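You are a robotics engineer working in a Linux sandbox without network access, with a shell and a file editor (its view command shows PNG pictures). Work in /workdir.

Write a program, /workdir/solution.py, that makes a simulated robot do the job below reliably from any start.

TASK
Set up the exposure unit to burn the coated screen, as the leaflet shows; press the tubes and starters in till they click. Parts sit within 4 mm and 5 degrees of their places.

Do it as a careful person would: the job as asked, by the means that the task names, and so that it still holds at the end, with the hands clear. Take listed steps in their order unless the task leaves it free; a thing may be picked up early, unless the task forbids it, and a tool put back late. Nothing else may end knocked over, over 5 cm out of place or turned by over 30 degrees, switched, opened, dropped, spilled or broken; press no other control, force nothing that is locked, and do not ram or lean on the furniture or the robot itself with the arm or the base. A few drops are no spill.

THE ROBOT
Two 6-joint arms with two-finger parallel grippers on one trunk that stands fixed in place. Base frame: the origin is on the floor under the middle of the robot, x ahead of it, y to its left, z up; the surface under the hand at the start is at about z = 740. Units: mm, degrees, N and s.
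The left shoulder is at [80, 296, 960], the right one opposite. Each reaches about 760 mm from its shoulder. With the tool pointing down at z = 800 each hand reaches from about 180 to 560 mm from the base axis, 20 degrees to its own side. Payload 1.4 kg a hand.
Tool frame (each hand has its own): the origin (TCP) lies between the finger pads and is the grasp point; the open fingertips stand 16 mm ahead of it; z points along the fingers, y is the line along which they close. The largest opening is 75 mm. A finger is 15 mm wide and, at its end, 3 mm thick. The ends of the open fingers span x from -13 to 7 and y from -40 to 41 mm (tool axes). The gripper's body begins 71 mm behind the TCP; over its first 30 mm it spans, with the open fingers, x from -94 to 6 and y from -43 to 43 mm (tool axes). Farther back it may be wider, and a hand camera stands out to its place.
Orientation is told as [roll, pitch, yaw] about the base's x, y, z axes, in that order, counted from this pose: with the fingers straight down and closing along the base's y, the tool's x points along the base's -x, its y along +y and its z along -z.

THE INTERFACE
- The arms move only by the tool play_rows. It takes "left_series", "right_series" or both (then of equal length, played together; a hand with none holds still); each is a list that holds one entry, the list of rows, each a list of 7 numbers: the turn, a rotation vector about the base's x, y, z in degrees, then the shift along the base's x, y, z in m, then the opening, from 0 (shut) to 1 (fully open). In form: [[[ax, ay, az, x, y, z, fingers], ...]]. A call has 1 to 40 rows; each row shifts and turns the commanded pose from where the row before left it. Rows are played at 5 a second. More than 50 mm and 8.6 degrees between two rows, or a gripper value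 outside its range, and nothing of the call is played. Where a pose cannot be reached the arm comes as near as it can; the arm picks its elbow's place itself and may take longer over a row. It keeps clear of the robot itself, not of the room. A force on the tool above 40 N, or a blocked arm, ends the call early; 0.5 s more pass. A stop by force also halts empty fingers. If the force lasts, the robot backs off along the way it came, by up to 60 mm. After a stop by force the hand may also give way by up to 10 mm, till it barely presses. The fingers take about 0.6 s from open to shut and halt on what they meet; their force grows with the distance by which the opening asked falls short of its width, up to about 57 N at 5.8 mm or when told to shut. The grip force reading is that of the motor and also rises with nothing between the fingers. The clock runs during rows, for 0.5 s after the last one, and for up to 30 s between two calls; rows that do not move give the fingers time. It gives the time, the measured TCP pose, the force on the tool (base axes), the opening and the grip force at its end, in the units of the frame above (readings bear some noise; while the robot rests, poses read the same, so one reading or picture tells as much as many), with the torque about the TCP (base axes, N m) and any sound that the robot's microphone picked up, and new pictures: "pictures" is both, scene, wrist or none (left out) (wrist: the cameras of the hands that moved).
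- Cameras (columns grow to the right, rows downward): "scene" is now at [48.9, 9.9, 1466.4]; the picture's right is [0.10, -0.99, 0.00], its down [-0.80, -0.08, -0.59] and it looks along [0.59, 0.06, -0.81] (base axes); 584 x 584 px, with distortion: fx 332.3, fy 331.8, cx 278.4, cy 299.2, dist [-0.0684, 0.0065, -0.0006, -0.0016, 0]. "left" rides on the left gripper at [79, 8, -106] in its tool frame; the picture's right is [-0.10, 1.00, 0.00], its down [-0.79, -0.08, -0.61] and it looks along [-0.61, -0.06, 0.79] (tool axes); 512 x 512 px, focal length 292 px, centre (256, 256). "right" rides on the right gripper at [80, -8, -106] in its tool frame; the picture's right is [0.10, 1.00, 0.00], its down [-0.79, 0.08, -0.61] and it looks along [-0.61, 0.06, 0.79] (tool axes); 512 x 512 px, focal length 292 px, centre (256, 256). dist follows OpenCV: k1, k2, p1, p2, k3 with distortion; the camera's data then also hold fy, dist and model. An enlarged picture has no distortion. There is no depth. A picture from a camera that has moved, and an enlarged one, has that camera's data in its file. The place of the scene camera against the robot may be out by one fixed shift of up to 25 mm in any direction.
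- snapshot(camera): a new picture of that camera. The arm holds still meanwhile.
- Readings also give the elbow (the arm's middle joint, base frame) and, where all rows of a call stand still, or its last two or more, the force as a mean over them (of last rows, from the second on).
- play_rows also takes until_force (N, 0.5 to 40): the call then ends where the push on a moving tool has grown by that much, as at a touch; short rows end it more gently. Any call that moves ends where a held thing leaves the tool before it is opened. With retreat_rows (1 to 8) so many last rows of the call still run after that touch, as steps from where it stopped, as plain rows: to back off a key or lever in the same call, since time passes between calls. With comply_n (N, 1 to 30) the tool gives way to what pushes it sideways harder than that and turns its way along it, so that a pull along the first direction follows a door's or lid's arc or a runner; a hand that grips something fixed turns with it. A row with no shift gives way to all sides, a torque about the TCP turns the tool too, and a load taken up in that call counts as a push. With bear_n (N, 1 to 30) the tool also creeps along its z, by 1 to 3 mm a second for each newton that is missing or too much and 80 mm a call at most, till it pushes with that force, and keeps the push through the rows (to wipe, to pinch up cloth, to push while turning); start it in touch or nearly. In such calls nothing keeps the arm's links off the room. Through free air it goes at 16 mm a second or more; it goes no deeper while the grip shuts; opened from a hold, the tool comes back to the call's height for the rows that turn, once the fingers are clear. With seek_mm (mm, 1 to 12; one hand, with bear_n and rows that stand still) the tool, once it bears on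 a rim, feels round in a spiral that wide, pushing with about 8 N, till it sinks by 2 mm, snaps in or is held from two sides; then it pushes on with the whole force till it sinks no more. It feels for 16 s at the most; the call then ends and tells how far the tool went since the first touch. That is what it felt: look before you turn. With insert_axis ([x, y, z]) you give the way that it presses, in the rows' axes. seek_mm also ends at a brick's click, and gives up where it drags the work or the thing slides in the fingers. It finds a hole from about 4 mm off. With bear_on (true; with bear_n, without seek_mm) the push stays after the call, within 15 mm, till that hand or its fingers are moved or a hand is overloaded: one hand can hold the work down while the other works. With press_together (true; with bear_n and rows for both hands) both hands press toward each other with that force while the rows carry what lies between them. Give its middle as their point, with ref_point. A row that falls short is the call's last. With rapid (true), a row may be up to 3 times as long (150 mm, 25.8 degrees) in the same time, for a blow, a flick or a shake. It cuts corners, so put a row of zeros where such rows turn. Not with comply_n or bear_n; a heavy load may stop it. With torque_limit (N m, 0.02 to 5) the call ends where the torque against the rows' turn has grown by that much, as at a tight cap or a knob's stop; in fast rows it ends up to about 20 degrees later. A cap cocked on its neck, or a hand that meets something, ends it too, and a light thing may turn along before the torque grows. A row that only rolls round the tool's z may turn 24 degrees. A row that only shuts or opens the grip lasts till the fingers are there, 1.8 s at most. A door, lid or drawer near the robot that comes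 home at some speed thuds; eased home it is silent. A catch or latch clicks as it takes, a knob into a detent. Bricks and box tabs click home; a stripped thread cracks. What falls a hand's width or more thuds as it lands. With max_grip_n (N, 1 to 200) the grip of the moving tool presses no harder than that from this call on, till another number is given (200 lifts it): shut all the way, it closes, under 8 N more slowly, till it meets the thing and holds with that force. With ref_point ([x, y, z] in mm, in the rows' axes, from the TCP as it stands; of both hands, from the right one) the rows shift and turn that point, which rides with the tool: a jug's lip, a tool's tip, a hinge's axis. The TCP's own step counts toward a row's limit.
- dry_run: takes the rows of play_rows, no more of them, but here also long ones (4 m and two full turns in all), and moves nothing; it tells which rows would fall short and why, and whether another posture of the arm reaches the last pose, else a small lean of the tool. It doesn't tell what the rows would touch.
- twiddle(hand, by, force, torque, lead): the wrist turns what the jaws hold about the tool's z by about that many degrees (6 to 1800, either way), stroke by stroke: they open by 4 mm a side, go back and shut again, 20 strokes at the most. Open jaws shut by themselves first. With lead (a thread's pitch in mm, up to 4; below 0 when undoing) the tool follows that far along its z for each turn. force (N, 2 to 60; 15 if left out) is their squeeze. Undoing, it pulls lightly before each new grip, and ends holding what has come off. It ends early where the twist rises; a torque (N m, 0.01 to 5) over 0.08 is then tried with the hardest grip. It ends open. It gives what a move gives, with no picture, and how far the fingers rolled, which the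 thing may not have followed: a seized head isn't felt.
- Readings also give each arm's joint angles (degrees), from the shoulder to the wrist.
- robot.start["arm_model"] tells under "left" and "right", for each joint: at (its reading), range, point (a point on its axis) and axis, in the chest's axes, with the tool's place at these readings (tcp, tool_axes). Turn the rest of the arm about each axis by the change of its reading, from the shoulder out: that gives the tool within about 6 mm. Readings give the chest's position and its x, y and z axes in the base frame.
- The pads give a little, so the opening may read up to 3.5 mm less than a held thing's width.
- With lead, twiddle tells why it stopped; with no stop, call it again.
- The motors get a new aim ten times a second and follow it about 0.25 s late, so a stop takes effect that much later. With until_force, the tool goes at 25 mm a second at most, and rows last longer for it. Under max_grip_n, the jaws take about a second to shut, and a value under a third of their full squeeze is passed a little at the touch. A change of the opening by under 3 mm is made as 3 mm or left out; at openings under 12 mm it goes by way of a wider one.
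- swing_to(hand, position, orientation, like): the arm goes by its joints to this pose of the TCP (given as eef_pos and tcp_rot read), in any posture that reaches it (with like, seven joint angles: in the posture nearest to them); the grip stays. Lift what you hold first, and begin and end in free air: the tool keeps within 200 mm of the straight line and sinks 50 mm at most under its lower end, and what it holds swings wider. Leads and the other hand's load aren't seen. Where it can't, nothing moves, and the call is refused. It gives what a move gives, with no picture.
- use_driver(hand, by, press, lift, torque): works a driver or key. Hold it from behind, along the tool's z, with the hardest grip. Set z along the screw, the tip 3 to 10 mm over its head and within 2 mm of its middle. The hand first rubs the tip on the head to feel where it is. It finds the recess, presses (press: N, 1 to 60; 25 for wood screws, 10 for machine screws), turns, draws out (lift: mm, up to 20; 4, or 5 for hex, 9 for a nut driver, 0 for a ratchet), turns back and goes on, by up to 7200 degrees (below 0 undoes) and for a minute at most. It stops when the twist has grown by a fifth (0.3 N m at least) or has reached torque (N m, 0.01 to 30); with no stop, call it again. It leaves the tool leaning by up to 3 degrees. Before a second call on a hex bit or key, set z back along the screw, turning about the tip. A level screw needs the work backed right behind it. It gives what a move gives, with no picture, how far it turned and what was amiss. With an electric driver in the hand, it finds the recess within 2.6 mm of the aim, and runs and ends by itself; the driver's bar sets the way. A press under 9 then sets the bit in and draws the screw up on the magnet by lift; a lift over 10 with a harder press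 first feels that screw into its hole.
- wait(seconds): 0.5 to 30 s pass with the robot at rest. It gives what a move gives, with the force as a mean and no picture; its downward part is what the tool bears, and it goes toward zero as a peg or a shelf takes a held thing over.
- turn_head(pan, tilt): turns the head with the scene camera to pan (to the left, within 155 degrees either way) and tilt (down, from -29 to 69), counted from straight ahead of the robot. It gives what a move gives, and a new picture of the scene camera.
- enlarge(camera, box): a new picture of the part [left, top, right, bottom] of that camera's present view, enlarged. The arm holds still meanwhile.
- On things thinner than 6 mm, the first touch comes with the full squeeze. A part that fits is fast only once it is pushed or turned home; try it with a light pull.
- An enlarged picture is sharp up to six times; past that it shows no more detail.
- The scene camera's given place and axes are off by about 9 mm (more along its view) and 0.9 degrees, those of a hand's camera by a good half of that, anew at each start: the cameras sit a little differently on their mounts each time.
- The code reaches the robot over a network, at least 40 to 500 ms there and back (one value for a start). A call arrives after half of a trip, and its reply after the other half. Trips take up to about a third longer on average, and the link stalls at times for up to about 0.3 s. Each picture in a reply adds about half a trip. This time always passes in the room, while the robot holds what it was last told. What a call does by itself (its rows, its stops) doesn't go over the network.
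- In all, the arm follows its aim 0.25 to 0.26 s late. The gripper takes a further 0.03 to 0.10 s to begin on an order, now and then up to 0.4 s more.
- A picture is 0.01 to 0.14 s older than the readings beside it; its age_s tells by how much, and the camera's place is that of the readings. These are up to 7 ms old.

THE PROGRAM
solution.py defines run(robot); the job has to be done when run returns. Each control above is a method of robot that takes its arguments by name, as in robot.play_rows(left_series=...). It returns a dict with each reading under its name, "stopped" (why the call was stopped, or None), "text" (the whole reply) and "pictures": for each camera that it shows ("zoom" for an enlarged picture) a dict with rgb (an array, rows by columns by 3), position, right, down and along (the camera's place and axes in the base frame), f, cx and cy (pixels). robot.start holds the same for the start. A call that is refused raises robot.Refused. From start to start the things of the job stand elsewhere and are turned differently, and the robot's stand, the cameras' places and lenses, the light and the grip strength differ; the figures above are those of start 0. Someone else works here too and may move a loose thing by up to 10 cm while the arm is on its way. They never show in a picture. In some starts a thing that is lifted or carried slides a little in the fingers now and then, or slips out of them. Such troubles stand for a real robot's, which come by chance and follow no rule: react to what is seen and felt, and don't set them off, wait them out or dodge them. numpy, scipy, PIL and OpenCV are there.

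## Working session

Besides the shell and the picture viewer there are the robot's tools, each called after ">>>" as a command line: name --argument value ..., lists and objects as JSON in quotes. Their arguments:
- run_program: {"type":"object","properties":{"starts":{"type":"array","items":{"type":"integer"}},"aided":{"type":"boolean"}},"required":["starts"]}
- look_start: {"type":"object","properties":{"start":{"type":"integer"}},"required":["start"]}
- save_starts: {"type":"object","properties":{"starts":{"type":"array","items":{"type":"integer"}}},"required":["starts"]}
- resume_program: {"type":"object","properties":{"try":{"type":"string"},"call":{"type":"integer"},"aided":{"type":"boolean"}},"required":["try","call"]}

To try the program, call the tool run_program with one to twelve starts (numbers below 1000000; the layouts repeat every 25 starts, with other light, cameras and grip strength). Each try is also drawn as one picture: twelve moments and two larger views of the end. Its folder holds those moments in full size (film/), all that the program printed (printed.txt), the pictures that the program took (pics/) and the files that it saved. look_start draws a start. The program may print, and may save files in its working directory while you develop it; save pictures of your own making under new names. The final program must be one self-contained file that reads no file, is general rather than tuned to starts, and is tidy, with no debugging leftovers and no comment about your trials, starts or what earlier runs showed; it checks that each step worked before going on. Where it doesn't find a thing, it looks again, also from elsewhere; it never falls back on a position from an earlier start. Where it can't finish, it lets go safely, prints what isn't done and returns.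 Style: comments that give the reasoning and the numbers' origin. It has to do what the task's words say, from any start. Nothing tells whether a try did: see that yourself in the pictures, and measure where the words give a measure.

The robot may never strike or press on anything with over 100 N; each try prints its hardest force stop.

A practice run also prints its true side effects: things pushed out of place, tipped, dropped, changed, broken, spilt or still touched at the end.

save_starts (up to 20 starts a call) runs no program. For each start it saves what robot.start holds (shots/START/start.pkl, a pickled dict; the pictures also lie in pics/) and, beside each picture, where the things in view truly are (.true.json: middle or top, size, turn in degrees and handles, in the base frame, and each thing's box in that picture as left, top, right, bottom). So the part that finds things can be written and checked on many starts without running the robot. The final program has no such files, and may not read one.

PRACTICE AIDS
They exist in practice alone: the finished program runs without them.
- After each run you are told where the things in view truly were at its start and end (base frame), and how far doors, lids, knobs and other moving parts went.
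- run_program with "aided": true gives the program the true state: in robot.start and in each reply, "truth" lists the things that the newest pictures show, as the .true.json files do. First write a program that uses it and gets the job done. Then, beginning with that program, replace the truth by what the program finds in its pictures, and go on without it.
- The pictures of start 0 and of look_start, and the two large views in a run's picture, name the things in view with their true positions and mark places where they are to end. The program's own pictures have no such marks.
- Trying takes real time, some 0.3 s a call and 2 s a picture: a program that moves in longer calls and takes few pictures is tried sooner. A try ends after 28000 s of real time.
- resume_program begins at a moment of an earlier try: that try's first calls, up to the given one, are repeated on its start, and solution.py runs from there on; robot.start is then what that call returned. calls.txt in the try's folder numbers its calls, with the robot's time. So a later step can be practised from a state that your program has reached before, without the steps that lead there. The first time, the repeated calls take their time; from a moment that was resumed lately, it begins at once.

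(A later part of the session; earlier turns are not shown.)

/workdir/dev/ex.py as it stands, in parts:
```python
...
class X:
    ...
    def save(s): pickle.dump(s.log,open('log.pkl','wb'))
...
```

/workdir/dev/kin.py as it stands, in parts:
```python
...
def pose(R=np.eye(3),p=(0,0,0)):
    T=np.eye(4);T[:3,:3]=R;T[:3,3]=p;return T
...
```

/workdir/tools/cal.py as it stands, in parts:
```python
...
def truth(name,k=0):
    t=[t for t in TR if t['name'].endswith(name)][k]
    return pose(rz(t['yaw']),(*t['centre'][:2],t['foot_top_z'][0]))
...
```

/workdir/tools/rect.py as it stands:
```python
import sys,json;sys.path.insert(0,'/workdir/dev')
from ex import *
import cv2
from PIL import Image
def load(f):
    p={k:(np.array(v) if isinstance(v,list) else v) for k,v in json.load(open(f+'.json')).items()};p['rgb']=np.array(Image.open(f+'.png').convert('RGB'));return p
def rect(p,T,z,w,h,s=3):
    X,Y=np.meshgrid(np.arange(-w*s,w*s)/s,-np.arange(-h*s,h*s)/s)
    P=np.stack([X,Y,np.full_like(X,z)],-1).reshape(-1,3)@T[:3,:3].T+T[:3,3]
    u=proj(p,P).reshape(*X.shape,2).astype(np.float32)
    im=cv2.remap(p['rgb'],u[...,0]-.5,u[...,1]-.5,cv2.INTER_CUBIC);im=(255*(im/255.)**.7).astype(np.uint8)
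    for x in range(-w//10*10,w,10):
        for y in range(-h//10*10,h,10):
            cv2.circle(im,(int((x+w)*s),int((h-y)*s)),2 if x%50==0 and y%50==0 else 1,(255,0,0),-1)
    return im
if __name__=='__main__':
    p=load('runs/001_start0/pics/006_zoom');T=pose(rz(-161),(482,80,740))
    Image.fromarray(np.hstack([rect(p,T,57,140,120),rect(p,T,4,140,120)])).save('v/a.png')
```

>>> run_program --starts '[0,1,2,3,4,5,7,8,11,12,13,14]' --aided true

```text
start 0: the program ran to its end; ended at 191 s after 140 calls; force stops 0; side effects: none; picture: runs/008_start0/film.png
truly, at the start (base frame, mm): exposure case middle [482.0, 80.0, 772.0], turned -161.0 degrees; glass plate middle [542.0, 378.0, 764.0], turned -81.0 degrees; film positive middle [558.0, -153.0, 755.0], turned -71.0 degrees; coated screen middle [361.0, 467.0, 759.0], turned -94.0 degrees; pressure pad middle [647.0, -349.0, 771.0], turned -160.0 degrees; steel weight middle [377.0, 355.0, 767.0], turned 18.0 degrees; steel weight middle [309.0, 309.0, 767.0], turned -22.0 degrees; lamp tube middle [324.0, -205.0, 761.0], turned -89.0 degrees; lamp starter middle [303.0, -395.0, 759.0], turned -23.0 degrees; lamp tube middle [372.0, -204.0, 761.0], turned -89.0 degrees; lamp starter middle [403.0, -432.0, 755.0], turned -117.0 degrees; lamp tube middle [328.0, -304.0, 757.0], turned 176.0 degrees; lamp starter middle [488.0, -304.0, 759.0], turned -102.0 degrees; lamp board middle [465.0, -268.0, 750.0], turned -89.0 degrees; glass board middle [457.0, 415.0, 744.0], turned -94.0 degrees; folded teal t-shirt middle [505.0, -679.0, 792.0], turned -90.0 degrees
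truly, at the end (base frame, mm): exposure case middle [482.0, 80.0, 772.0], turned -161.0 degrees; glass plate middle [542.0, 378.0, 764.0], turned -81.0 degrees; film positive middle [558.0, -153.0, 755.0], turned -71.0 degrees; coated screen middle [361.0, 467.0, 759.0], turned -94.0 degrees; pressure pad middle [647.0, -349.0, 771.0], turned -160.0 degrees; steel weight middle [377.0, 355.0, 767.0], turned 18.0 degrees; steel weight middle [309.0, 309.0, 767.0], turned -22.0 degrees; lamp tube middle [324.0, -205.0, 761.0], turned -89.0 degrees; lamp starter middle [303.0, -395.0, 759.0], turned -23.0 degrees; lamp tube middle [372.0, -204.0, 761.0], turned -89.0 degrees; lamp starter middle [403.0, -432.0, 755.0], turned -117.0 degrees; lamp tube middle [328.0, -304.0, 757.0], turned 176.0 degrees; lamp starter middle [488.0, -304.0, 759.0], turned -102.0 degrees

start 1: the program ran to its end; ended at 185 s after 135 calls; force stops 0; side effects: none; picture: runs/008_start1/film.png
truly, at the start (base frame, mm): exposure case middle [474.0, -16.0, 772.0], turned -16.0 degrees; glass plate middle [544.0, 308.0, 764.0], turned -88.0 degrees; film positive middle [579.0, -224.0, 755.0], turned 173.0 degrees; coated screen middle [363.0, 426.0, 759.0], turned 178.0 degrees; pressure pad middle [600.0, -438.0, 772.0], turned -148.0 degrees; steel weight middle [311.0, 208.0, 767.0], turned -141.0 degrees; steel weight middle [371.0, 179.0, 767.0], turned 159.0 degrees; lamp tube middle [337.0, -255.0, 761.0], turned -91.0 degrees; lamp starter middle [431.0, -274.0, 759.0], turned 68.0 degrees; lamp tube middle [385.0, -256.0, 761.0], turned -91.0 degrees; lamp starter middle [406.0, -557.0, 750.0], turned -82.0 degrees; lamp tube middle [508.0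, -452.0, 757.0], turned 91.0 degrees; lamp starter middle [361.0, -458.0, 759.0], turned 14.0 degrees; lamp board middle [477.0, -322.0, 750.0], turned -91.0 degrees; glass board middle [469.0, 306.0, 744.0], turned -88.0 degrees; folded teal t-shirt middle [505.0, -729.0, 792.0], turned -90.0 degrees
truly, at the end (base frame, mm): exposure case middle [474.0, -16.0, 772.0], turned -16.0 degrees; glass plate middle [544.0, 308.0, 764.0], turned -88.0 degrees; film positive middle [579.0, -224.0, 755.0], turned 173.0 degrees; coated screen middle [363.0, 426.0, 759.0], turned 178.0 degrees; pressure pad middle [600.0, -438.0, 772.0], turned -148.0 degrees; steel weight middle [311.0, 208.0, 767.0], turned -141.0 degrees; steel weight middle [371.0, 179.0, 767.0], turned 159.0 degrees; lamp tube middle [337.0, -255.0, 761.0], turned -91.0 degrees; lamp starter middle [431.0, -274.0, 759.0], turned 68.0 degrees; lamp tube middle [385.0, -256.0, 761.0], turned -91.0 degrees; lamp starter middle [406.0, -557.0, 750.0], turned -82.0 degrees; lamp tube middle [508.0, -452.0, 757.0], turned 91.0 degrees; lamp starter middle [361.0, -458.0, 759.0], turned 14.0 degrees

start 2: the program ran to its end; ended at 198 s after 139 calls; force stops 0; side effects: none; picture: runs/008_start2/film.png
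truly, at the start (base frame, mm): exposure case middle [492.0, 116.0, 772.0], turned 150.0 degrees; glass plate middle [621.0, 473.0, 764.0], turned 155.0 degrees; film positive middle [563.0, -170.0, 755.0], turned -90.0 degrees; coated screen middle [347.0, 504.0, 759.0], turned 102.0 degrees; pressure pad middle [682.0, -324.0, 770.0], turned 141.0 degrees; steel weight middle [419.0, 307.0, 767.0], turned -83.0 degrees; steel weight middle [295.0, 316.0, 767.0], turned -62.0 degrees; lamp tube middle [344.0, -178.0, 761.0], turned -90.0 degrees; lamp starter middle [465.0, -217.0, 759.0], turned 62.0 degrees; lamp tube middle [392.0, -179.0, 761.0], turned -90.0 degrees; lamp starter middle [403.0, -380.0, 759.0], turned 171.0 degrees; lamp tube middle [508.0, -315.0, 757.0], turned -118.0 degrees; lamp starter middle [423.0, -319.0, 759.0], turned -9.0 degrees; lamp board middle [484.0, -244.0, 750.0], turned -90.0 degrees; glass board middle [454.0, 438.0, 744.0], turned -89.0 degrees; folded teal t-shirt middle [505.0, -629.0, 792.0], turned -90.0 degrees
truly, at the end (base frame, mm): exposure case middle [492.0, 116.0, 772.0], turned 150.0 degrees; glass plate middle [621.0, 473.0, 764.0], turned 155.0 degrees; film positive middle [563.0, -170.0, 755.0], turned -90.0 degrees; coated screen middle [347.0, 504.0, 759.0], turned 102.0 degrees; pressure pad middle [682.0, -324.0, 770.0], turned 141.0 degrees; steel weight middle [419.0, 307.0, 767.0], turned -83.0 degrees; steel weight middle [295.0, 316.0, 767.0], turned -62.0 degrees; lamp tube middle [344.0, -178.0, 761.0], turned -90.0 degrees; lamp starter middle [465.0, -217.0, 759.0], turned 62.0 degrees; lamp tube middle [392.0, -179.0, 761.0], turned -90.0 degrees; lamp starter middle [403.0, -380.0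, 759.0], turned 171.0 degrees; lamp tube middle [508.0, -315.0, 757.0], turned -118.0 degrees; lamp starter middle [423.0, -319.0, 759.0], turned -9.0 degrees

start 3: the program ran to its end; ended at 188 s after 128 calls; force stops 0; side effects: none; picture: runs/008_start3/film.png
truly, at the start (base frame, mm): exposure case middle [573.0, -12.0, 772.0], turned 97.0 degrees; glass plate middle [677.0, 404.0, 764.0], turned -161.0 degrees; film positive middle [627.0, -237.0, 755.0], turned 27.0 degrees; coated screen middle [411.0, 399.0, 759.0], turned 108.0 degrees; pressure pad middle [714.0, -438.0, 770.0], turned -96.0 degrees; steel weight middle [400.0, 259.0, 767.0], turned -124.0 degrees; steel weight middle [550.0, 223.0, 767.0], turned 141.0 degrees; lamp tube middle [485.0, -434.0, 757.0], turned -93.0 degrees; lamp starter middle [520.0, -380.0, 759.0], turned 110.0 degrees; lamp tube middle [405.0, -180.0, 756.0], turned 89.0 degrees; lamp starter middle [392.0, -381.0, 759.0], turned -88.0 degrees; lamp tube middle [475.0, -270.0, 761.0], turned -89.0 degrees; lamp starter middle [445.0, -511.0, 750.0], turned -158.0 degrees; lamp board middle [521.0, -334.0, 750.0], turned -89.0 degrees; glass board middle [533.0, 344.0, 744.0], turned -91.0 degrees; folded teal t-shirt middle [555.0, -729.0, 792.0], turned -90.0 degrees
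truly, at the end (base frame, mm): exposure case middle [573.0, -12.0, 772.0], turned 97.0 degrees; glass plate middle [677.0, 404.0, 764.0], turned -161.0 degrees; film positive middle [627.0, -237.0, 755.0], turned 27.0 degrees; coated screen middle [411.0, 399.0, 759.0], turned 108.0 degrees; pressure pad middle [714.0, -438.0, 770.0], turned -96.0 degrees; steel weight middle [400.0, 259.0, 767.0], turned -124.0 degrees; steel weight middle [550.0, 223.0, 767.0], turned 141.0 degrees; lamp tube middle [485.0, -434.0, 757.0], turned -93.0 degrees; lamp starter middle [520.0, -380.0, 759.0], turned 110.0 degrees; lamp tube middle [405.0, -180.0, 756.0], turned 89.0 degrees; lamp starter middle [392.0, -381.0, 759.0], turned -88.0 degrees; lamp tube middle [475.0, -270.0, 761.0], turned -89.0 degrees; lamp starter middle [445.0, -511.0, 750.0], turned -158.0 degrees

start 4: the program ran to its end; ended at 218 s after 139 calls; force stops 0; side effects: none; picture: runs/008_start4/film.png
truly, at the start (base frame, mm): exposure case middle [361.0, 49.0, 772.0], turned -79.0 degrees; glass plate middle [568.0, 454.0, 764.0], turned 125.0 degrees; film positive middle [505.0, -212.0, 755.0], turned -93.0 degrees; coated screen middle [315.0, 484.0, 759.0], turned -120.0 degrees; pressure pad middle [565.0, -372.0, 772.0], turned -5.0 degrees; steel weight middle [465.0, 229.0, 758.0], turned 77.0 degrees; steel weight middle [334.0, 329.0, 767.0], turned 165.0 degrees; lamp tube middle [260.0, -380.0, 757.0], turned -49.0 degrees; lamp starter middle [385.0, -393.0, 759.0], turned 68.0 degrees; lamp tube middle [333.0, -211.0, 761.0], turned -93.0 degrees; lamp starter middle [463.0, -379.0, 759.0], turned 176.0 degrees; lamp tube middle [381.0, -214.0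, 761.0], turned -93.0 degrees; lamp starter middle [443.0, -312.0, 759.0], turned 35.0 degrees; glass board middle [433.0, 418.0, 744.0], turned -91.0 degrees; lamp board middle [422.0, -282.0, 750.0], turned -93.0 degrees; folded teal t-shirt middle [455.0, -679.0, 792.0], turned -90.0 degrees
truly, at the end (base frame, mm): exposure case middle [361.0, 49.0, 772.0], turned -79.0 degrees; glass plate middle [568.0, 454.0, 764.0], turned 125.0 degrees; film positive middle [505.0, -212.0, 755.0], turned -93.0 degrees; coated screen middle [315.0, 484.0, 759.0], turned -120.0 degrees; pressure pad middle [565.0, -372.0, 772.0], turned -5.0 degrees; steel weight middle [465.0, 229.0, 758.0], turned 77.0 degrees; steel weight middle [334.0, 329.0, 767.0], turned 165.0 degrees; lamp tube middle [260.0, -380.0, 757.0], turned -49.0 degrees; lamp starter middle [385.0, -393.0, 759.0], turned 68.0 degrees; lamp tube middle [333.0, -211.0, 761.0], turned -93.0 degrees; lamp starter middle [463.0, -379.0, 759.0], turned 176.0 degrees; lamp tube middle [381.0, -214.0, 761.0], turned -93.0 degrees; lamp starter middle [443.0, -312.0, 759.0], turned 35.0 degrees

start 5: the program ran to its end; ended at 223 s after 136 calls; force stops 0; side effects: none; picture: runs/008_start5/film.png
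truly, at the start (base frame, mm): exposure case middle [464.0, -52.0, 772.0], turned -175.0 degrees; glass plate middle [542.0, 324.0, 764.0], turned -88.0 degrees; film positive middle [544.0, -245.0, 755.0], turned -90.0 degrees; coated screen middle [366.0, 362.0, 759.0], turned -88.0 degrees; pressure pad middle [613.0, -445.0, 772.0], turned 145.0 degrees; steel weight middle [264.0, 245.0, 757.0], turned 84.0 degrees; steel weight middle [308.0, 178.0, 767.0], turned 36.0 degrees; lamp tube middle [325.0, -266.0, 761.0], turned -90.0 degrees; lamp starter middle [415.0, -294.0, 759.0], turned 87.0 degrees; lamp tube middle [373.0, -266.0, 761.0], turned -90.0 degrees; lamp starter middle [342.0, -460.0, 759.0], turned -61.0 degrees; lamp tube middle [446.0, -415.0, 757.0], turned -38.0 degrees; lamp starter middle [270.0, -362.0, 750.0], turned 165.0 degrees; lamp board middle [466.0, -331.0, 750.0], turned -90.0 degrees; glass board middle [467.0, 321.0, 744.0], turned -88.0 degrees
truly, at the end (base frame, mm): exposure case middle [464.0, -52.0, 772.0], turned -175.0 degrees; glass plate middle [542.0, 324.0, 764.0], turned -88.0 degrees; film positive middle [544.0, -245.0, 755.0], turned -90.0 degrees; coated screen middle [366.0, 362.0, 759.0], turned -88.0 degrees; pressure pad middle [613.0, -445.0, 772.0], turned 145.0 degrees; steel weight middle [264.0, 245.0, 757.0], turned 84.0 degrees; steel weight middle [308.0, 178.0, 767.0], turned 36.0 degrees; lamp tube middle [325.0, -266.0, 761.0], turned -90.0 degrees; lamp starter middle [415.0, -294.0, 759.0], turned 87.0 degrees; lamp tube middle [373.0, -266.0, 761.0], turned -90.0 degrees; lamp starter middle [342.0, -460.0, 759.0], turned -61.0 degrees; lamp tube middle [446.0, -415.0, 757.0],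 turned -38.0 degrees; lamp starter middle [270.0, -362.0, 750.0], turned 165.0 degrees

start 7: the program ran to its end; ended at 214 s after 140 calls; force stops 0; side effects: none; picture: runs/008_start7/film.png
truly, at the start (base frame, mm): exposure case middle [566.0, -89.0, 772.0], turned -21.0 degrees; glass plate middle [642.0, 299.0, 764.0], turned 174.0 degrees; film positive middle [634.0, -322.0, 755.0], turned -107.0 degrees; coated screen middle [415.0, 361.0, 759.0], turned -53.0 degrees; pressure pad middle [645.0, -485.0, 772.0], turned -25.0 degrees; steel weight middle [369.0, 197.0, 767.0], turned 5.0 degrees; steel weight middle [520.0, 149.0, 767.0], turned 64.0 degrees; lamp tube middle [393.0, -526.0, 757.0], turned 103.0 degrees; lamp starter middle [480.0, -537.0, 759.0], turned 6.0 degrees; lamp tube middle [426.0, -349.0, 761.0], turned -90.0 degrees; lamp starter middle [536.0, -435.0, 759.0], turned 17.0 degrees; lamp tube middle [474.0, -349.0, 761.0], turned -90.0 degrees; lamp starter middle [518.0, -571.0, 757.0], turned -90.0 degrees; lamp board middle [518.0, -415.0, 750.0], turned -90.0 degrees; glass board middle [504.0, 254.0, 744.0], turned -91.0 degrees
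truly, at the end (base frame, mm): exposure case middle [566.0, -89.0, 772.0], turned -21.0 degrees; glass plate middle [642.0, 299.0, 764.0], turned 174.0 degrees; film positive middle [634.0, -322.0, 755.0], turned -107.0 degrees; coated screen middle [415.0, 361.0, 759.0], turned -53.0 degrees; pressure pad middle [645.0, -485.0, 772.0], turned -25.0 degrees; steel weight middle [369.0, 197.0, 767.0], turned 5.0 degrees; steel weight middle [520.0, 149.0, 767.0], turned 64.0 degrees; lamp tube middle [393.0, -526.0, 757.0], turned 103.0 degrees; lamp starter middle [480.0, -537.0, 759.0], turned 6.0 degrees; lamp tube middle [426.0, -349.0, 761.0], turned -90.0 degrees; lamp starter middle [536.0, -435.0, 759.0], turned 17.0 degrees; lamp tube middle [474.0, -349.0, 761.0], turned -90.0 degrees; lamp starter middle [518.0, -571.0, 757.0], turned -90.0 degrees

start 8: the program ran to its end; ended at 189 s after 140 calls; force stops 0; side effects: none; picture: runs/008_start8/film.png
truly, at the start (base frame, mm): exposure case middle [416.0, 87.0, 772.0], turned -123.0 degrees; glass plate middle [525.0, 468.0, 764.0], turned 167.0 degrees; film positive middle [499.0, -160.0, 755.0], turned -90.0 degrees; coated screen middle [300.0, 560.0, 759.0], turned 43.0 degrees; pressure pad middle [552.0, -286.0, 772.0], turned -3.0 degrees; steel weight middle [265.0, 431.0, 767.0], turned 5.0 degrees; steel weight middle [298.0, 353.0, 767.0], turned -158.0 degrees; lamp tube middle [279.0, -170.0, 761.0], turned -90.0 degrees; lamp starter middle [452.0, -252.0, 759.0], turned 119.0 degrees; lamp tube middle [327.0, -239.0, 760.0], turned -90.0 degrees; lamp starter middle [321.0, -383.0, 759.0], turned -80.0 degrees; lamp tube middle [252.0, -260.0, 757.0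], turned -89.0 degrees; lamp starter middle [426.0, -298.0, 759.0], turned 46.0 degrees; lamp board middle [420.0, -235.0, 750.0], turned -90.0 degrees; folded teal t-shirt middle [455.0, -629.0, 792.0], turned -90.0 degrees; folded teal t-shirt middle [462.0, -623.0, 771.0], turned -89.0 degrees
truly, at the end (base frame, mm): exposure case middle [416.0, 87.0, 772.0], turned -123.0 degrees; glass plate middle [525.0, 468.0, 764.0], turned 167.0 degrees; film positive middle [499.0, -160.0, 755.0], turned -90.0 degrees; coated screen middle [300.0, 560.0, 759.0], turned 43.0 degrees; pressure pad middle [552.0, -286.0, 772.0], turned -3.0 degrees; steel weight middle [265.0, 431.0, 767.0], turned 5.0 degrees; steel weight middle [298.0, 353.0, 767.0], turned -158.0 degrees; lamp tube middle [279.0, -170.0, 761.0], turned -90.0 degrees; lamp starter middle [452.0, -252.0, 759.0], turned 119.0 degrees; lamp tube middle [327.0, -239.0, 760.0], turned -90.0 degrees; lamp starter middle [321.0, -383.0, 759.0], turned -80.0 degrees; lamp tube middle [252.0, -260.0, 757.0], turned -89.0 degrees; lamp starter middle [426.0, -298.0, 759.0], turned 46.0 degrees

start 11: the program ran to its end; ended at 171 s after 136 calls; force stops 0; side effects: none; picture: runs/008_start11/film.png
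truly, at the start (base frame, mm): exposure case middle [627.0, -7.0, 772.0], turned -180.0 degrees; glass plate middle [652.0, 316.0, 764.0], turned -90.0 degrees; film positive middle [650.0, -243.0, 755.0], turned -96.0 degrees; coated screen middle [453.0, 454.0, 759.0], turned -76.0 degrees; pressure pad middle [651.0, -419.0, 772.0], turned -127.0 degrees; steel weight middle [487.0, 327.0, 767.0], turned -177.0 degrees; steel weight middle [421.0, 200.0, 767.0], turned -97.0 degrees; lamp tube middle [436.0, -247.0, 761.0], turned -90.0 degrees; lamp starter middle [443.0, -399.0, 759.0], turned 75.0 degrees; lamp tube middle [485.0, -208.0, 760.0], turned -83.0 degrees; lamp starter middle [393.0, -438.0, 755.0], turned 168.0 degrees; lamp tube middle [532.0, -246.0, 761.0], turned -90.0 degrees; lamp starter middle [480.0, -358.0, 759.0], turned 90.0 degrees; glass board middle [577.0, 317.0, 744.0], turned -90.0 degrees; lamp board middle [577.0, -311.0, 750.0], turned -90.0 degrees
truly, at the end (base frame, mm): exposure case middle [627.0, -7.0, 772.0], turned -180.0 degrees; glass plate middle [652.0, 316.0, 764.0], turned -90.0 degrees; film positive middle [650.0, -243.0, 755.0], turned -96.0 degrees; coated screen middle [453.0, 454.0, 759.0], turned -76.0 degrees; pressure pad middle [651.0, -419.0, 772.0], turned -127.0 degrees; steel weight middle [487.0, 327.0, 767.0], turned -177.0 degrees; steel weight middle [421.0, 200.0, 767.0], turned -97.0 degrees; lamp tube middle [436.0, -247.0, 761.0], turned -90.0 degrees; lamp starter middle [443.0, -399.0, 759.0], turned 75.0 degrees; lamp tube middle [485.0, -208.0, 760.0], turned -83.0 degrees; lamp starter middle [393.0, -438.0, 755.0], turned 168.0 degrees; lamp tube middle [532.0, -246.0, 761.0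], turned -90.0 degrees; lamp starter middle [480.0, -358.0, 759.0], turned 90.0 degrees

start 12: the program ran to its end; ended at 194 s after 132 calls; force stops 0; side effects: none; picture: runs/008_start12/film.png
truly, at the start (base frame, mm): exposure case middle [583.0, 64.0, 772.0], turned 25.0 degrees; glass plate middle [729.0, 437.0, 764.0], turned -104.0 degrees; film positive middle [632.0, -171.0, 755.0], turned -159.0 degrees; coated screen middle [530.0, 483.0, 759.0], turned 95.0 degrees; pressure pad middle [755.0, -372.0, 771.0], turned -43.0 degrees; steel weight middle [500.0, 350.0, 767.0], turned -64.0 degrees; steel weight middle [416.0, 293.0, 767.0], turned 4.0 degrees; lamp tube middle [429.0, -220.0, 761.0], turned -90.0 degrees; lamp starter middle [614.0, -432.0, 759.0], turned 68.0 degrees; lamp tube middle [479.0, -259.0, 760.0], turned 84.0 degrees; lamp starter middle [413.0, -336.0, 759.0], turned 128.0 degrees; lamp tube middle [524.0, -431.0, 757.0], turned 75.0 degrees; lamp starter middle [457.0, -525.0, 750.0], turned -100.0 degrees; lamp board middle [570.0, -285.0, 750.0], turned -90.0 degrees; glass board middle [575.0, 417.0, 744.0], turned -94.0 degrees; folded teal t-shirt middle [605.0, -679.0, 792.0], turned -90.0 degrees
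truly, at the end (base frame, mm): exposure case middle [583.0, 64.0, 772.0], turned 25.0 degrees; glass plate middle [729.0, 437.0, 764.0], turned -104.0 degrees; film positive middle [632.0, -171.0, 755.0], turned -159.0 degrees; coated screen middle [530.0, 483.0, 759.0], turned 95.0 degrees; pressure pad middle [755.0, -372.0, 771.0], turned -43.0 degrees; steel weight middle [500.0, 350.0, 767.0], turned -64.0 degrees; steel weight middle [416.0, 293.0, 767.0], turned 4.0 degrees; lamp tube middle [429.0, -220.0, 761.0], turned -90.0 degrees; lamp starter middle [614.0, -432.0, 759.0], turned 68.0 degrees; lamp tube middle [479.0, -259.0, 760.0], turned 84.0 degrees; lamp starter middle [413.0, -336.0, 759.0], turned 128.0 degrees; lamp tube middle [524.0, -431.0, 757.0], turned 75.0 degrees; lamp starter middle [457.0, -525.0, 750.0], turned -100.0 degrees

start 13: the program ran to its end; ended at 211 s after 140 calls; force stops 0; side effects: none; picture: runs/008_start13/film.png
truly, at the start (base frame, mm): exposure case middle [457.0, 68.0, 772.0], turned 8.0 degrees; glass plate middle [660.0, 414.0, 764.0], turned 76.0 degrees; film positive middle [568.0, -237.0, 755.0], turned -85.0 degrees; coated screen middle [409.0, 502.0, 759.0], turned -105.0 degrees; pressure pad middle [692.0, -381.0, 771.0], turned -13.0 degrees; steel weight middle [449.0, 252.0, 767.0], turned 150.0 degrees; steel weight middle [383.0, 192.0, 757.0], turned 175.0 degrees; lamp tube middle [369.0, -250.0, 761.0], turned -89.0 degrees; lamp starter middle [477.0, -392.0, 759.0], turned 172.0 degrees; lamp tube middle [417.0, -250.0, 761.0], turned -89.0 degrees; lamp starter middle [354.0, -421.0, 759.0], turned -120.0 degrees; lamp tube middle [465.0, -249.0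, 761.0], turned -89.0 degrees; lamp starter middle [523.0, -401.0, 759.0], turned 66.0 degrees; lamp board middle [511.0, -314.0, 750.0], turned -89.0 degrees; glass board middle [522.0, 381.0, 744.0], turned -90.0 degrees; folded teal t-shirt middle [555.0, -679.0, 792.0], turned -90.0 degrees
truly, at the end (base frame, mm): exposure case middle [457.0, 68.0, 772.0], turned 8.0 degrees; glass plate middle [660.0, 414.0, 764.0], turned 76.0 degrees; film positive middle [568.0, -237.0, 755.0], turned -85.0 degrees; coated screen middle [409.0, 502.0, 759.0], turned -105.0 degrees; pressure pad middle [692.0, -381.0, 771.0], turned -13.0 degrees; steel weight middle [449.0, 252.0, 767.0], turned 150.0 degrees; steel weight middle [383.0, 192.0, 757.0], turned 175.0 degrees; lamp tube middle [369.0, -250.0, 761.0], turned -89.0 degrees; lamp starter middle [477.0, -392.0, 759.0], turned 172.0 degrees; lamp tube middle [417.0, -250.0, 761.0], turned -89.0 degrees; lamp starter middle [354.0, -421.0, 759.0], turned -120.0 degrees; lamp tube middle [465.0, -249.0, 761.0], turned -89.0 degrees; lamp starter middle [523.0, -401.0, 759.0], turned 66.0 degrees

start 14: the program ran to its end; ended at 178 s after 133 calls; force stops 0; side effects: none; picture: runs/008_start14/film.png
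truly, at the start (base frame, mm): exposure case middle [532.0, 58.0, 772.0], turned -141.0 degrees; glass plate middle [639.0, 433.0, 764.0], turned 73.0 degrees; film positive middle [610.0, -200.0, 755.0], turned -99.0 degrees; coated screen middle [421.0, 506.0, 759.0], turned 162.0 degrees; pressure pad middle [676.0, -381.0, 772.0], turned 83.0 degrees; steel weight middle [446.0, 247.0, 767.0], turned -172.0 degrees; steel weight middle [354.0, 328.0, 767.0], turned -121.0 degrees; lamp tube middle [385.0, -241.0, 757.0], turned -157.0 degrees; lamp starter middle [341.0, -454.0, 750.0], turned -98.0 degrees; lamp tube middle [503.0, -421.0, 757.0], turned -93.0 degrees; lamp starter middle [506.0, -183.0, 759.0], turned 70.0 degrees; lamp tube middle [471.0, -221.0, 761.0], turned -90.0 degrees; lamp starter middle [382.0, -375.0, 759.0], turned -37.0 degrees; lamp board middle [515.0, -286.0, 750.0], turned -90.0 degrees; folded teal t-shirt middle [555.0, -679.0, 792.0], turned -90.0 degrees; folded teal t-shirt middle [562.0, -673.0, 771.0], turned -89.0 degrees
truly, at the end (base frame, mm): exposure case middle [532.0, 58.0, 772.0], turned -141.0 degrees; glass plate middle [639.0, 433.0, 764.0], turned 73.0 degrees; film positive middle [610.0, -200.0, 755.0], turned -99.0 degrees; coated screen middle [421.0, 506.0, 759.0], turned 162.0 degrees; pressure pad middle [676.0, -381.0, 772.0], turned 83.0 degrees; steel weight middle [446.0, 247.0, 767.0], turned -172.0 degrees; steel weight middle [354.0, 328.0, 767.0], turned -121.0 degrees; lamp tube middle [385.0, -241.0, 757.0], turned -157.0 degrees; lamp starter middle [341.0, -454.0, 750.0], turned -98.0 degrees; lamp tube middle [503.0, -421.0, 757.0], turned -93.0 degrees; lamp starter middle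 [506.0, -183.0, 759.0], turned 70.0 degrees; lamp tube middle [471.0, -221.0, 761.0], turned -90.0 degrees; lamp starter middle [382.0, -375.0, 759.0], turned -37.0 degrees
```

```bash
cd /workdir; df -h . | tail -1; du -sh runs
cat > tools/rect2.py <<'EOF'
from cal import *
from rect import rect
L8=pickle.load(open('runs/008_start0/log.pkl','rb'))
ims=[]
for n,z,w,h in(('plate',5,125,105),('positive',12,75,105),('screen',20,85,105),('pad',25,70,105)):
    L8=pickle.load(open('runs/008_start%d/log.pkl'%(11 if n=='pad' else 0),'rb'))
    e=[e for e in L8 if e['name']=='z_'+n][0];t=e['truth']
    ims.append(rect(e['pic'],pose(rz(t['yaw']),(*t['centre'][:2],t['foot_top_z'][0])),z,w,h,2.5))
Image.fromarray(np.hstack(ims)).save('v/a.png')
EOF
python3 tools/rect2.py
```

```text
/dev/vda        252G  2.4G   79G   3% /
1023M	runs
```

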